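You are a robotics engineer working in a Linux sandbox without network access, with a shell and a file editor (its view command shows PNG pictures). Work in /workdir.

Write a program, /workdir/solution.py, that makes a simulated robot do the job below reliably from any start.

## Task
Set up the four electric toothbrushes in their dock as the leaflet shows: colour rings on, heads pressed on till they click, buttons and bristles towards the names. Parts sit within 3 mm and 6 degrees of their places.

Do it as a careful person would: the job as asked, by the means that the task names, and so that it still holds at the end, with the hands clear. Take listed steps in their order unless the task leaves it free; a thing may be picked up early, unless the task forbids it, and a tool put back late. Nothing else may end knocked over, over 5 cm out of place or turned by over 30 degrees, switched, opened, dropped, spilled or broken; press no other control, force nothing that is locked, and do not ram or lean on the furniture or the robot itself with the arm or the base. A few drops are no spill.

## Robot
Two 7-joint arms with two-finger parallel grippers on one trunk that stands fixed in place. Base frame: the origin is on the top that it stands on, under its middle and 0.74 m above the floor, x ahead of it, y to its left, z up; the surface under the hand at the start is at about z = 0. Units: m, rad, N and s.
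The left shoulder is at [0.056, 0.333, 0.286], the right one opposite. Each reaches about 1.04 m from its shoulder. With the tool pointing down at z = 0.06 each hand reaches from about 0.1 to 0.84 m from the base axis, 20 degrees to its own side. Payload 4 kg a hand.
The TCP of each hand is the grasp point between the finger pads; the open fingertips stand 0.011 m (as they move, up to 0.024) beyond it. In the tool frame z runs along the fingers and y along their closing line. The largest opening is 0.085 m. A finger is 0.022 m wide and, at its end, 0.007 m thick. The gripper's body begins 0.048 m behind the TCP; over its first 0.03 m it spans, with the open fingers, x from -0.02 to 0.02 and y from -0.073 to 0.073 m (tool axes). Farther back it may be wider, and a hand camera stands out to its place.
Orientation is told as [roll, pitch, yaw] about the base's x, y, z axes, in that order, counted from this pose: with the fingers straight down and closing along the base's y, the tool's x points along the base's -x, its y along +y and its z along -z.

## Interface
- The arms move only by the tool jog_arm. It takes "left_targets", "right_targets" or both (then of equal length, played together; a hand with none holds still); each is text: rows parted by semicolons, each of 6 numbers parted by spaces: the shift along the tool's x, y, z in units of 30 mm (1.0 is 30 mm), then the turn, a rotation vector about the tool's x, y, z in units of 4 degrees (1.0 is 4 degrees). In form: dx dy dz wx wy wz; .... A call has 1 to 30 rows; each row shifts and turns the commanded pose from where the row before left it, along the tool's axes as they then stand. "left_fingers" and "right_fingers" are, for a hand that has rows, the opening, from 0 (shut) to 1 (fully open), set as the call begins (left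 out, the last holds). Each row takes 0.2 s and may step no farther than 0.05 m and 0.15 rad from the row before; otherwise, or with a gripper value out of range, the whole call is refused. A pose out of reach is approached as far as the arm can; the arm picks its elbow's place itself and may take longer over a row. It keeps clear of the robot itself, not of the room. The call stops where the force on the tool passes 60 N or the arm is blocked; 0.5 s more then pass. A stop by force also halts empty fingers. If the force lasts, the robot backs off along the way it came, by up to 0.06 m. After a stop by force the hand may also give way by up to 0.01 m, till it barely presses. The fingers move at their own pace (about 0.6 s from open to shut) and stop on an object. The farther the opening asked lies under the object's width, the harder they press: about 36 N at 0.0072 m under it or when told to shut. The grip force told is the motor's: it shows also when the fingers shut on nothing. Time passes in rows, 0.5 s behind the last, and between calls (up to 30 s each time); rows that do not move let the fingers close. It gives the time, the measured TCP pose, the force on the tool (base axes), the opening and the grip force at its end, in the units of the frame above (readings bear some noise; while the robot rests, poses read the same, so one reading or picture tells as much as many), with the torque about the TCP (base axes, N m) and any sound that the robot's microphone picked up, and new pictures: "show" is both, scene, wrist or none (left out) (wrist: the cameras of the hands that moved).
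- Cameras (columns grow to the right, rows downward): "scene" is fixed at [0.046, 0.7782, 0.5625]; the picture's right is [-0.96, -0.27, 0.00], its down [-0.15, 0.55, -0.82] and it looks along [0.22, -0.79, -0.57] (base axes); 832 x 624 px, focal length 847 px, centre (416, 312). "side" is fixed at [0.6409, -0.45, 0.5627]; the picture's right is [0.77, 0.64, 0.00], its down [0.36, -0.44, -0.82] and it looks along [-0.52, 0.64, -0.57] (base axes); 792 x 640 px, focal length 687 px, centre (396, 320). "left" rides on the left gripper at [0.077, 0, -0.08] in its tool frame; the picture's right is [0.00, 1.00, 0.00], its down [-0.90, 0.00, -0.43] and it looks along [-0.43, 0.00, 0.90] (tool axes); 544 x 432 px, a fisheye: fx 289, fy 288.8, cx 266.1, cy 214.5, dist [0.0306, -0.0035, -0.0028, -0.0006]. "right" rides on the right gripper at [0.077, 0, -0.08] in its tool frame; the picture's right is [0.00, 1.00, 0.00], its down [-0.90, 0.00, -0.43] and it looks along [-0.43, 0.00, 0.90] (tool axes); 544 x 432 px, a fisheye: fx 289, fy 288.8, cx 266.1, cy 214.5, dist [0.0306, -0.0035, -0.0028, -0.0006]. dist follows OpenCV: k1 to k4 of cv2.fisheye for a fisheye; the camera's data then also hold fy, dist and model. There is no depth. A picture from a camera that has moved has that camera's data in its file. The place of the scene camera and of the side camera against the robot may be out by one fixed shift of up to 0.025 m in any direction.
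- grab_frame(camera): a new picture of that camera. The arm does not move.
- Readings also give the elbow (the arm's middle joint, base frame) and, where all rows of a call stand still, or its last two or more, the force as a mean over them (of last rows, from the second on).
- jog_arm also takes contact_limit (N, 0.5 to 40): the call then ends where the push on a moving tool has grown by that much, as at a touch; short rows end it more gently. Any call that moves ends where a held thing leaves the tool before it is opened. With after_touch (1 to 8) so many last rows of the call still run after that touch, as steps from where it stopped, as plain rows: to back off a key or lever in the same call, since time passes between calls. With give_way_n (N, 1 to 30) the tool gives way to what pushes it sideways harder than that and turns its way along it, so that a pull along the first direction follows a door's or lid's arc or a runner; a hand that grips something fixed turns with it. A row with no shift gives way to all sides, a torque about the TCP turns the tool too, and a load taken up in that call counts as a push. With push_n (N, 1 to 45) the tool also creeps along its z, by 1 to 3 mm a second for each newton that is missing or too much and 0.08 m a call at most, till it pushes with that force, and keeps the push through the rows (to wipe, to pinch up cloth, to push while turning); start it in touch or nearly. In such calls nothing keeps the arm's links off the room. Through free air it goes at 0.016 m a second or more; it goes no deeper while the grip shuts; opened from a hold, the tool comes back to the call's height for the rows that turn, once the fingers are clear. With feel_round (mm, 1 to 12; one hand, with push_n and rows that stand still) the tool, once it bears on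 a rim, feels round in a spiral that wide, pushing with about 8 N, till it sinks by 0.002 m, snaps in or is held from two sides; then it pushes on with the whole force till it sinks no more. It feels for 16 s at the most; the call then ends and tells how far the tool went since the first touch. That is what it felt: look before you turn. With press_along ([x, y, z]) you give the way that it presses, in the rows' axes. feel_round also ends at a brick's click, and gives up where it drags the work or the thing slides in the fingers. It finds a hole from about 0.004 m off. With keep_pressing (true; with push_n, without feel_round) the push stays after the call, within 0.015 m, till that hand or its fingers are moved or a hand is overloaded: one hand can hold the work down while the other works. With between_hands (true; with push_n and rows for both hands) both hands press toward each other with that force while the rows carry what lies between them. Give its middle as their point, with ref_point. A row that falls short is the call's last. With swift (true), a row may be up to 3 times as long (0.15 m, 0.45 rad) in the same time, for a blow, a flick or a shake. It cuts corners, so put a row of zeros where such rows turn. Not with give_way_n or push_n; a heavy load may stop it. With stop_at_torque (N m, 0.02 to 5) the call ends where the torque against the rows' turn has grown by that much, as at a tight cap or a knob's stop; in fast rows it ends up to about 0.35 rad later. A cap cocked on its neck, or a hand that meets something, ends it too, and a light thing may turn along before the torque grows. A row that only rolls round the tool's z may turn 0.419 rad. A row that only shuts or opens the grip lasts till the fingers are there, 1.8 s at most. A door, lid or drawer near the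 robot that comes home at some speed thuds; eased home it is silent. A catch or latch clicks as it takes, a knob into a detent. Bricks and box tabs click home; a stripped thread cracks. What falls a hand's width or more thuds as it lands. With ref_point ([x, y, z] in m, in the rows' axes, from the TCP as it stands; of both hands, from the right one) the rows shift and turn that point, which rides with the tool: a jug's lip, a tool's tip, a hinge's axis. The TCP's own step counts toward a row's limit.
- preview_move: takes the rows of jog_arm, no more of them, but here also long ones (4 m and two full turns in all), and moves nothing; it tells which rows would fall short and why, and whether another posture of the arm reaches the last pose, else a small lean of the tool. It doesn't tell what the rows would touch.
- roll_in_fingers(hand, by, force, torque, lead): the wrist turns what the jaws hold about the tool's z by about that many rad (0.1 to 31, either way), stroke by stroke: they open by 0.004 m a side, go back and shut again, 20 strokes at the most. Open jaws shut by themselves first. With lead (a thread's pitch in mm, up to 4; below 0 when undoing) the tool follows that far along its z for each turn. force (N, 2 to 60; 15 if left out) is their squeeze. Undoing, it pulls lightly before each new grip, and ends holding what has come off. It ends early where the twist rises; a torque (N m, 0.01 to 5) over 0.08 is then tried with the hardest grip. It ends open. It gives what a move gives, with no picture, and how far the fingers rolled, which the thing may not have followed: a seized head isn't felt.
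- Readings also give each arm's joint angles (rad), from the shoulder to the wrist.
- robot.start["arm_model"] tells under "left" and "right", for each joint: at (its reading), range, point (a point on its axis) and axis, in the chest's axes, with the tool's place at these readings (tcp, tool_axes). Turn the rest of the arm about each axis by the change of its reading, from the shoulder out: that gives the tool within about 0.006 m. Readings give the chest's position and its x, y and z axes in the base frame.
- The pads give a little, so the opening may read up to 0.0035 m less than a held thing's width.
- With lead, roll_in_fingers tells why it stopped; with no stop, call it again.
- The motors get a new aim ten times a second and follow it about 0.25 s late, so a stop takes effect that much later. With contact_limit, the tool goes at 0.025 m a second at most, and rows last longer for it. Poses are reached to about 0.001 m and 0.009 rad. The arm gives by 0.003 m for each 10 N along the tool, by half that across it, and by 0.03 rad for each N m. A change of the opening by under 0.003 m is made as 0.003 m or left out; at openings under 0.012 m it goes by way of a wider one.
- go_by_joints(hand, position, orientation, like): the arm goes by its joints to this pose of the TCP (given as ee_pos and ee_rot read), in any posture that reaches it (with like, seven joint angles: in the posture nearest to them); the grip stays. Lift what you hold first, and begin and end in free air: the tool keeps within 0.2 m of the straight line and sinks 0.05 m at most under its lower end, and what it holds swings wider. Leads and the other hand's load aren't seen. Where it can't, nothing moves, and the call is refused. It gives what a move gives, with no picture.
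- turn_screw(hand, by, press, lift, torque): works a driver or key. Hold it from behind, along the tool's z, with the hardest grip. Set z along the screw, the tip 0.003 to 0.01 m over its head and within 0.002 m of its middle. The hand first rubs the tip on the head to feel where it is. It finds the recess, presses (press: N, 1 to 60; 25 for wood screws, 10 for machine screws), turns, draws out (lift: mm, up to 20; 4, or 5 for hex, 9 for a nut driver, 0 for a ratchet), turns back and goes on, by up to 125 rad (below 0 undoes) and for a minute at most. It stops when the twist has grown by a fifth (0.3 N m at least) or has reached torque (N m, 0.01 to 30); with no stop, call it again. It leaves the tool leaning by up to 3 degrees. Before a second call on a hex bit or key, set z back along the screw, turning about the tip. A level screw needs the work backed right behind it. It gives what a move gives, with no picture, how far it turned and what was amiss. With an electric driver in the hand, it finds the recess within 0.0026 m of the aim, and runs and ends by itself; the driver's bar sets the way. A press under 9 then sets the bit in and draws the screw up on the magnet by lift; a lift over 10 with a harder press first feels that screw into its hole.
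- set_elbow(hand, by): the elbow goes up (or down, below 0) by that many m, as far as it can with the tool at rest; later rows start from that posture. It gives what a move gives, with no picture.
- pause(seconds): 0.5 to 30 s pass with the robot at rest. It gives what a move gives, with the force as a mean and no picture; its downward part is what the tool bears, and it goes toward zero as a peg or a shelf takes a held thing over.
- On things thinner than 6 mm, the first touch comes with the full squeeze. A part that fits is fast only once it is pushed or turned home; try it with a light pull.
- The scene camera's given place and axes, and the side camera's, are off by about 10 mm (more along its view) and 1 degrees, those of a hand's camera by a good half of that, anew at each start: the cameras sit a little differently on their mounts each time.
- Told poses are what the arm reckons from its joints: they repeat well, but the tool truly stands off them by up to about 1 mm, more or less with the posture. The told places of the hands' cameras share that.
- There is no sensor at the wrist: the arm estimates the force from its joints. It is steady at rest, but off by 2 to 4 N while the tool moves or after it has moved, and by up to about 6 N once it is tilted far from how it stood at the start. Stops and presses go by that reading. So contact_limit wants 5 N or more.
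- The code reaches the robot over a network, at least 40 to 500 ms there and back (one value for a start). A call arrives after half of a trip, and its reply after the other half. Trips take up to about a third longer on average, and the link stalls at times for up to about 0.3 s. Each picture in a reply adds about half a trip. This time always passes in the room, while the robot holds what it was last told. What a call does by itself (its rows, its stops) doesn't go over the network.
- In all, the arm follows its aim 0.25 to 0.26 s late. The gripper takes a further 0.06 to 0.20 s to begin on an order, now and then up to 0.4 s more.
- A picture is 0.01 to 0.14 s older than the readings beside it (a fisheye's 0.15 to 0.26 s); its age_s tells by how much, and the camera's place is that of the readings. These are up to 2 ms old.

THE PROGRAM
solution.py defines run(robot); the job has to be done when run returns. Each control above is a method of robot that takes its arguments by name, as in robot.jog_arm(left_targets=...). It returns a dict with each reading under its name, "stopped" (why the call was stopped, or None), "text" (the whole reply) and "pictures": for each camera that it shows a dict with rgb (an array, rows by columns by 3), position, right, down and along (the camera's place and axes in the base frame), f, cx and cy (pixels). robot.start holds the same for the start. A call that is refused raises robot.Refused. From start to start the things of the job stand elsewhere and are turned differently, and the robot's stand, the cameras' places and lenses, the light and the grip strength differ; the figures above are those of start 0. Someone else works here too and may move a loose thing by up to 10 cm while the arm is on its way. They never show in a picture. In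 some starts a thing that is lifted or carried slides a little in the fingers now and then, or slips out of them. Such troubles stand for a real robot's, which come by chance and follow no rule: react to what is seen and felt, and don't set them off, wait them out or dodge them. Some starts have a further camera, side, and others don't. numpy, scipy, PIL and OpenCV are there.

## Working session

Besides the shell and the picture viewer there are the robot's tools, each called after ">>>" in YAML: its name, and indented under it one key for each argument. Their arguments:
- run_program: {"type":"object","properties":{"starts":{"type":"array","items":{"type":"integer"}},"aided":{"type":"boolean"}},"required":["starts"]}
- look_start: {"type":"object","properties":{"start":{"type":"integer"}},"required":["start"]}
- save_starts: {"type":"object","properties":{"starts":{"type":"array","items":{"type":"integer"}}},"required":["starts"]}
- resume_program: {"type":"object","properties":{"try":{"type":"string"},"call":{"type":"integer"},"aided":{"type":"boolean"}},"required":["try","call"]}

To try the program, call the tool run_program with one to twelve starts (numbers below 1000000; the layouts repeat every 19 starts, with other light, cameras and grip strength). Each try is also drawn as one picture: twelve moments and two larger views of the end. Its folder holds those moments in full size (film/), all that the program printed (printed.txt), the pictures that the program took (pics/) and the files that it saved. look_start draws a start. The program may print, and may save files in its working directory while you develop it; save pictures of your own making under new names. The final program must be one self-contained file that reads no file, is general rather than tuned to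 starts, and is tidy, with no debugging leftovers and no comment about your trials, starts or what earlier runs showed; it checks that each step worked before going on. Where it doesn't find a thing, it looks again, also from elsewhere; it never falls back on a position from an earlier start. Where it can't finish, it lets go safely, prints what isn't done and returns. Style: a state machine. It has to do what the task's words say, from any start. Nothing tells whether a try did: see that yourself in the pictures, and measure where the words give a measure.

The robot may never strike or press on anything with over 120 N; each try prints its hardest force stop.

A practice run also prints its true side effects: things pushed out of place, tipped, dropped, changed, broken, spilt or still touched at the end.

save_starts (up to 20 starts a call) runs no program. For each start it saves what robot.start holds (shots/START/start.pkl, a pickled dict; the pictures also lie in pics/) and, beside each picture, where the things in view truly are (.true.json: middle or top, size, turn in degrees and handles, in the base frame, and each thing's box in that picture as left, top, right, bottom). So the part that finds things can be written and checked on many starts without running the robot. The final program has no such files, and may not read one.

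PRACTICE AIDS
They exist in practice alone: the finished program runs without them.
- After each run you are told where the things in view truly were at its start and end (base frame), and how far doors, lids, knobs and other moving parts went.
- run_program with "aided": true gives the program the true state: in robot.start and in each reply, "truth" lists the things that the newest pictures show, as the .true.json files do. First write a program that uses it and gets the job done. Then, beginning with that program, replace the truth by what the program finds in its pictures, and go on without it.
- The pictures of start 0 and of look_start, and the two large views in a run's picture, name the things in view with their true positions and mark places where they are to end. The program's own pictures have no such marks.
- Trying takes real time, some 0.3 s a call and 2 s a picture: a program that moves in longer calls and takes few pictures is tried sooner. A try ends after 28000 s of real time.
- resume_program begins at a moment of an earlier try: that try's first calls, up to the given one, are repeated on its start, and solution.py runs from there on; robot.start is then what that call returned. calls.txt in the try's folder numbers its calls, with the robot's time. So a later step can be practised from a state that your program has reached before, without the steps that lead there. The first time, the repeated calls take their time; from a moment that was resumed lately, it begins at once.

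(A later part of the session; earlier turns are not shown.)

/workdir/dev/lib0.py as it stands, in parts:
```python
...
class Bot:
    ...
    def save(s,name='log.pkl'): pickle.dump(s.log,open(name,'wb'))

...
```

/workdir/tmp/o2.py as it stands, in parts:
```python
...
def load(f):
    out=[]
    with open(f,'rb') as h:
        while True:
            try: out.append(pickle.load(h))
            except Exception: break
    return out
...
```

View /workdir/tmp/ends064.png

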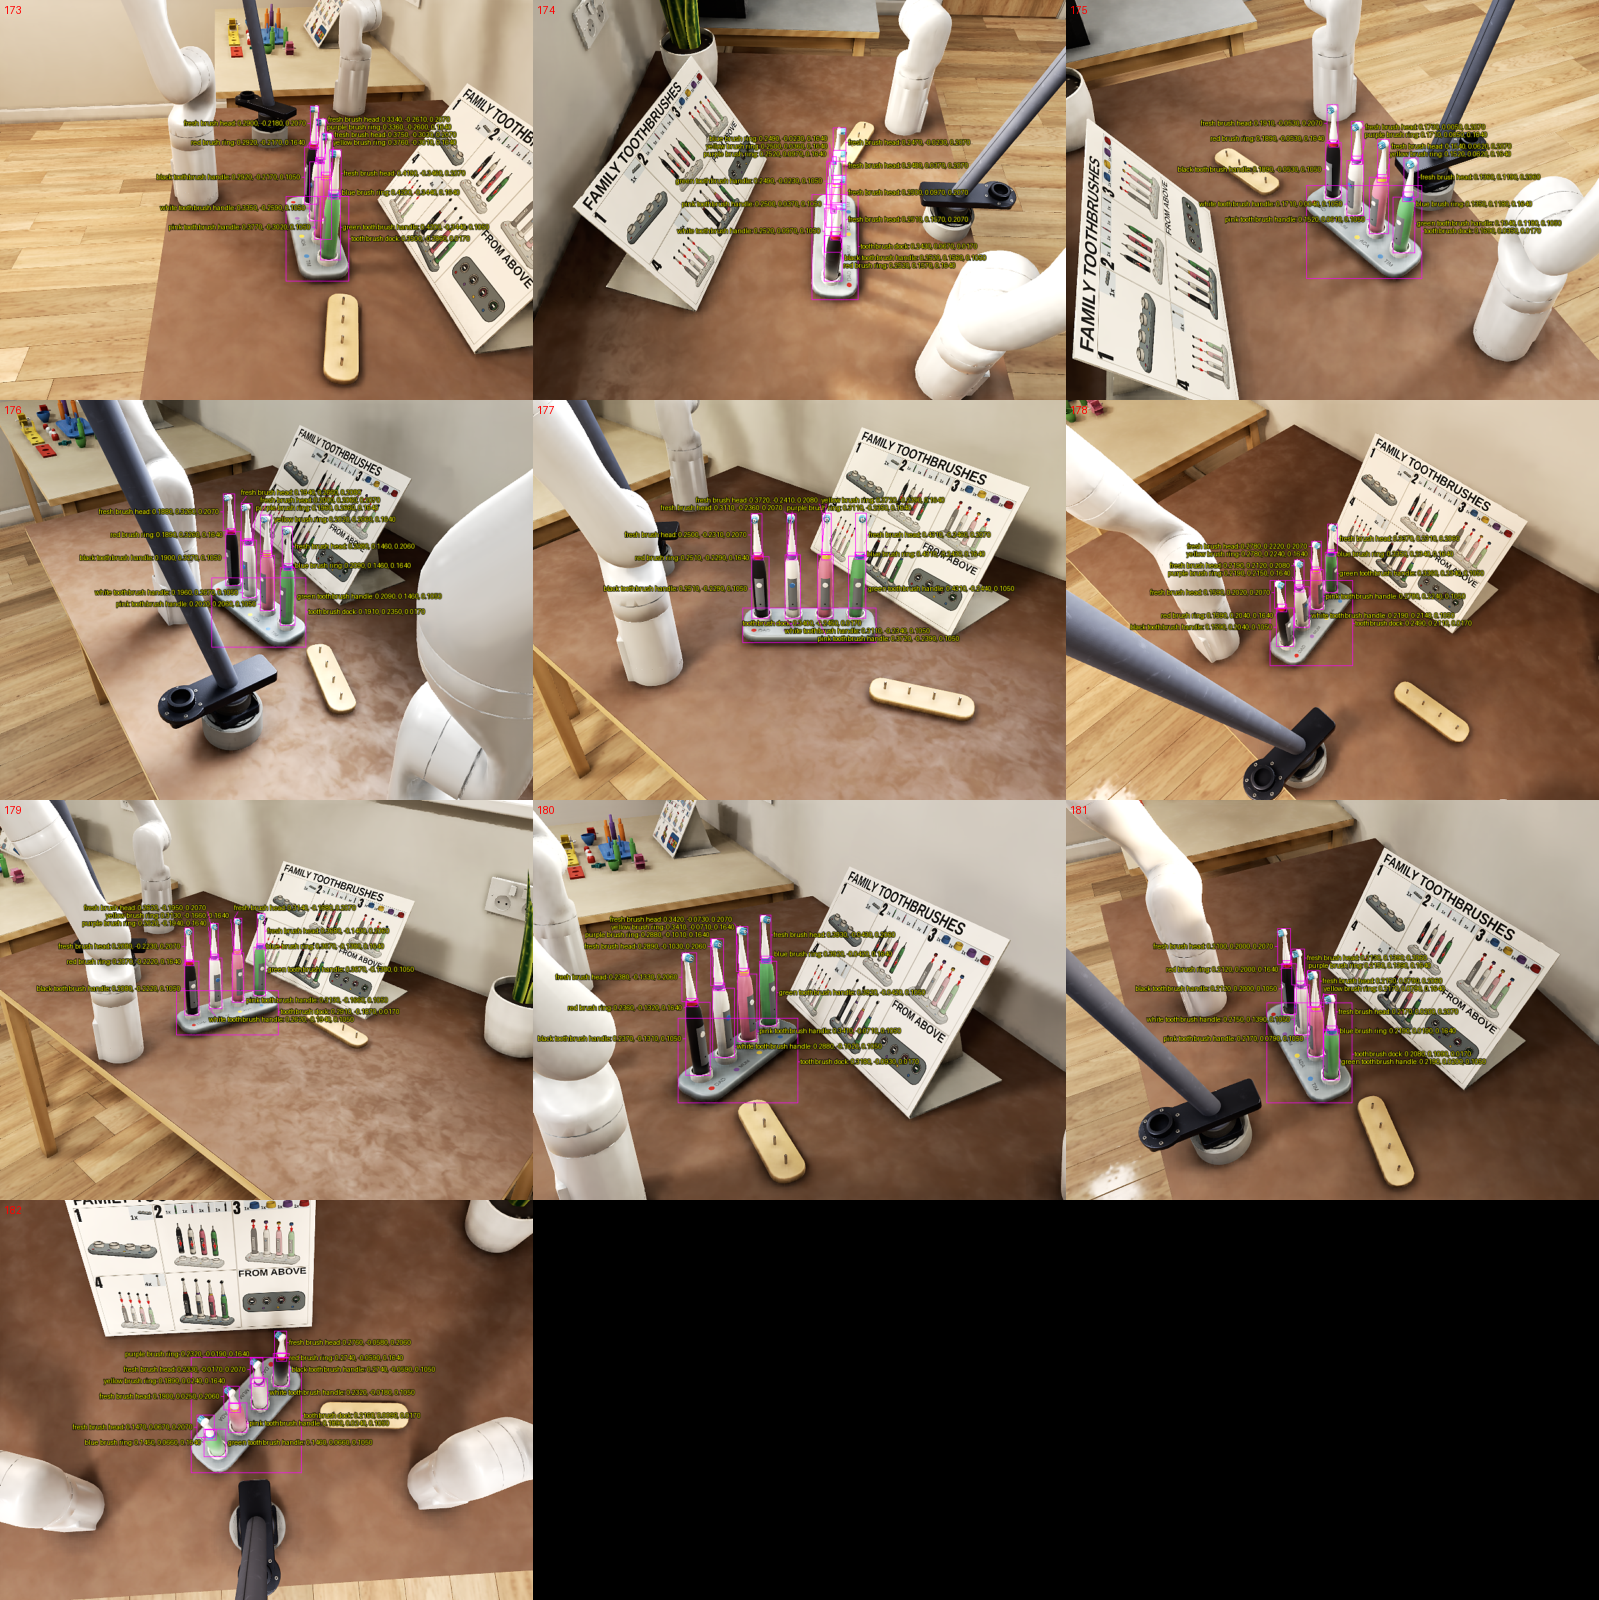

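```bash
cd /workdir; grep -n "def undone" -A12 src/h_scene.py; grep -n "def done" -A12 src/h_scene.py; grep -n "clicked" src/c_hand.py; echo; grep -il "click" runs/*/printed.txt | tail -30; echo; grep -ih "click" runs/0[345]*/printed.txt | tail -15; echo; grep -ih "click" runs/00*/printed.txt | head -20
```

```text
437:    def undone(self):
438-        return [part for part in self.parts if not self.done(part)]
439-
440-    def due(self):
441-        """The parts whose turn it is: all handles first, then all rings, then all heads.
442-
443-        A part that has been tried too often is left out, and so is what would go on top of it.
444-        """
445-        undone = self.undone()
446-        left = [top for part in undone if part.tries >= MOST_TRIES for top in self.parts[self.parts.index(part)::4]]
447-        open_ = [part for part in undone if part not in left]
448-        return [part for part in open_ if type(part) is type(open_[0])]
449-
429:    def done(self, part):
430-        if not self.seated(part):
431-            return False
432-        if isinstance(part, Handle):
433-            square = not part.worth_a_look and part.yaw_doubt < 1 and self.twist(part) < math.radians(3)
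434-            return square or self.seated(self.parts[4 + part.slot]) and not part.moved_laden
435-        return isinstance(part, Ring) or part.home
436-
437-    def undone(self):
438-        return [part for part in self.parts if not self.done(part)]
439-
440-    def due(self):
441-        """The parts whose turn it is: all handles first, then all rings, then all heads.
24:        self.clicked = any(line.startswith("heard") and ("snap" in line or "click" in line)
90:        """Pushes straight down in small steps, up to that force or down to that height; tells whether it clicked."""
92:        clicked = self.clicked
93:        while not clicked and self.force[2] - unloaded < force and self.pose[0][2] > floor:
97:            self.aim, clicked = goal, self.clicked
101:        return clicked
```

```bash
cd /workdir; cat runs/064_start176/pics/547_left.json; echo; cat > tmp/r064.py <<'E'
import json, glob, numpy as np, cv2
from PIL import Image, ImageDraw
R={176:{'yellow*':(.202,.206),'purple':(.196,.266),'blue':(.209,.146)},179:{'red*':(.207,-.222),'purple':(.262,-.194),'yellow':(.313,-.166)}}
rows=[]
for s,rings in R.items():
    files=sorted(glob.glob(f'runs/064_start{s}/pics/*.json'),key=lambda f:int(f.split('/')[-1].split('_')[0]))
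    files=files[int(len(files)*.55):]
    for name,xy in rings.items():
        P=np.array([*xy,.164]); c=[]
        for f in files:
            j=json.load(open(f))
            if 'dist' not in j: continue
            d=P-j['position']; v=np.array([d@j['right'],d@j['down'],d@j['along']])
            if v[2]<=0: continue
            uv=cv2.fisheye.projectPoints(v.reshape(1,1,3),np.zeros(3),np.zeros(3),np.array([[j['f'],0,j['cx']],[0,j['fy'],j['cy']],[0,0,1.]]),np.array(j['dist']))[0].ravel()
            if not(30<uv[0]<514 and 30<uv[1]<400): continue
            n=np.linalg.norm(d); c.append((n/max(np.linalg.norm(d[:2])/n,.05),f,uv,n))
        c.sort(key=lambda t:t[0]); row=Image.new('RGB',(1600,200))
        for i,(_,f,uv,n) in enumerate(c[:8]):
            h=289*.018/n
            im=Image.open(f[:-5]+'.png').convert('RGB').transform((200,200),Image.EXTENT,(uv[0]-h,uv[1]-h,uv[0]+h,uv[1]+h),Image.BICUBIC)
            ImageDraw.Draw(im).text((2,2),f"{s} {name} {f.split('/')[-1][:-5]}",fill=(0,255,0)); row.paste(im,(200*i,0))
        rows.append(np.array(row))
Image.fromarray(np.vstack(rows)).save('tmp/rings064.png')
E
python3 tmp/r064.py; grep -n "home" runs/0[3-6]*/printed.txt | head -12
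```

```text
{"position": [0.0856, 0.207, 0.3794], "right": [-0.2616, 0.9652, -0.002], "down": [0.8695, 0.2365, 0.4335], "along": [0.4189, 0.1117, -0.9012], "f": 289.0, "cx": 266.1, "cy": 214.5, "fy": 288.8, "dist": [0.0306, -0.0035, -0.0028, -0.0006], "model": "fisheye", "age_s": 0.19}
```

View /workdir/tmp/rings064.png

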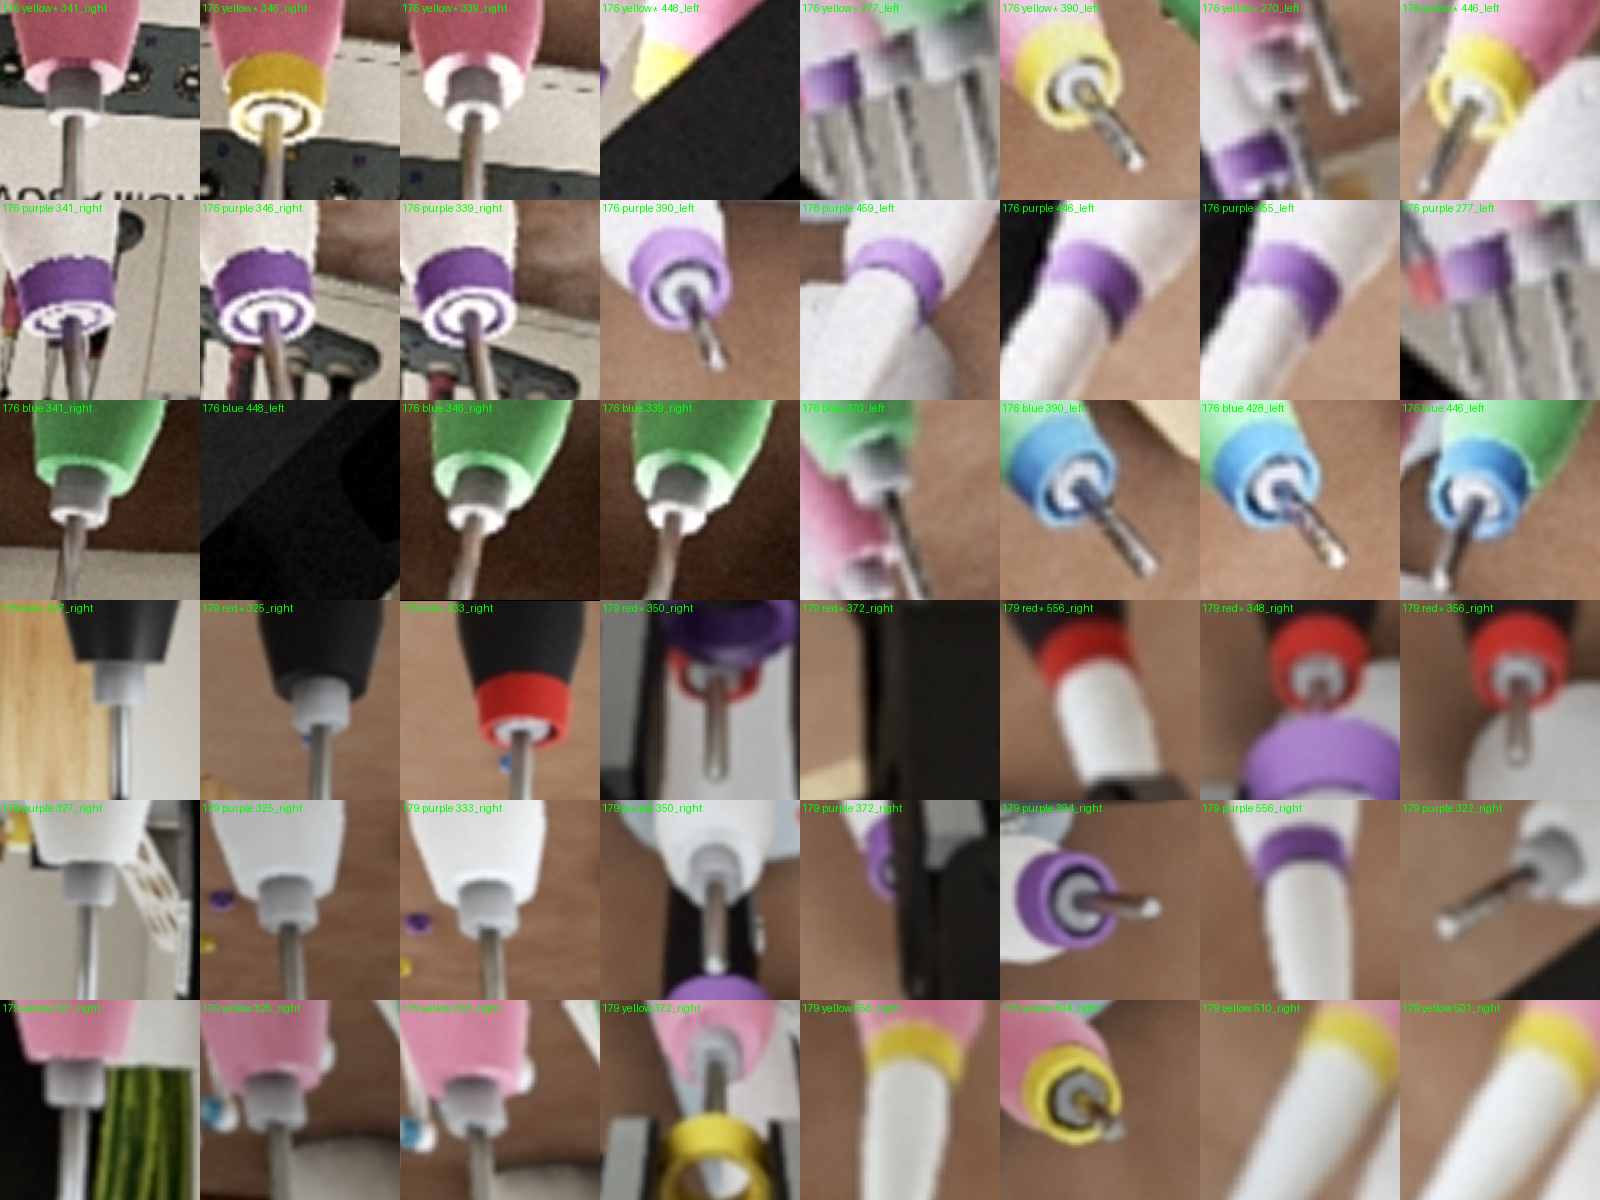

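```bash
cd /workdir; grep -ihE "snap|heard|pressed|PRESS" runs/0[1-6]*/printed.txt | tail -12; echo; grep -nE "#" solution.py | grep -iE "trial|start [0-9]|run [0-9]|earlier|debug|todo" ; grep -n "print(" solution.py; cmp solution.py runs/064_start173/solution.py && echo "same as the file that ran"
```

```text
pressed [ 441.9 -342.6  253.3] [1.77 0.69 3.22] 13.3 [('toothbr', [385.0, -272.0, 17.0], -57.0, 0), ('green t', [423.0, -352.0, 106.0], -59.0, 15), ('fresh b', [407.0, -294.0, 213.0], -53.0, 0), ('fresh b', [424.0, -351.0, 216.0], -59.0, 38)]
    finally: pickle.dump((s.tap.n,st),s.snap); s.snap.flush()
    finally: pickle.dump((s.tap.n,st),s.snap); s.snap.flush()

2129:                print(f"Trouble in {state.name}: {trouble}")
2262:            print("The dock, the holder or the leaflet was not found; looking again.")
2630:            print(f"The arms are not at rest: {trouble}")
2632:        print("Not done: " + ", ".join(undone) if undone else "All four toothbrushes are set up.")
same as the file that ran
```

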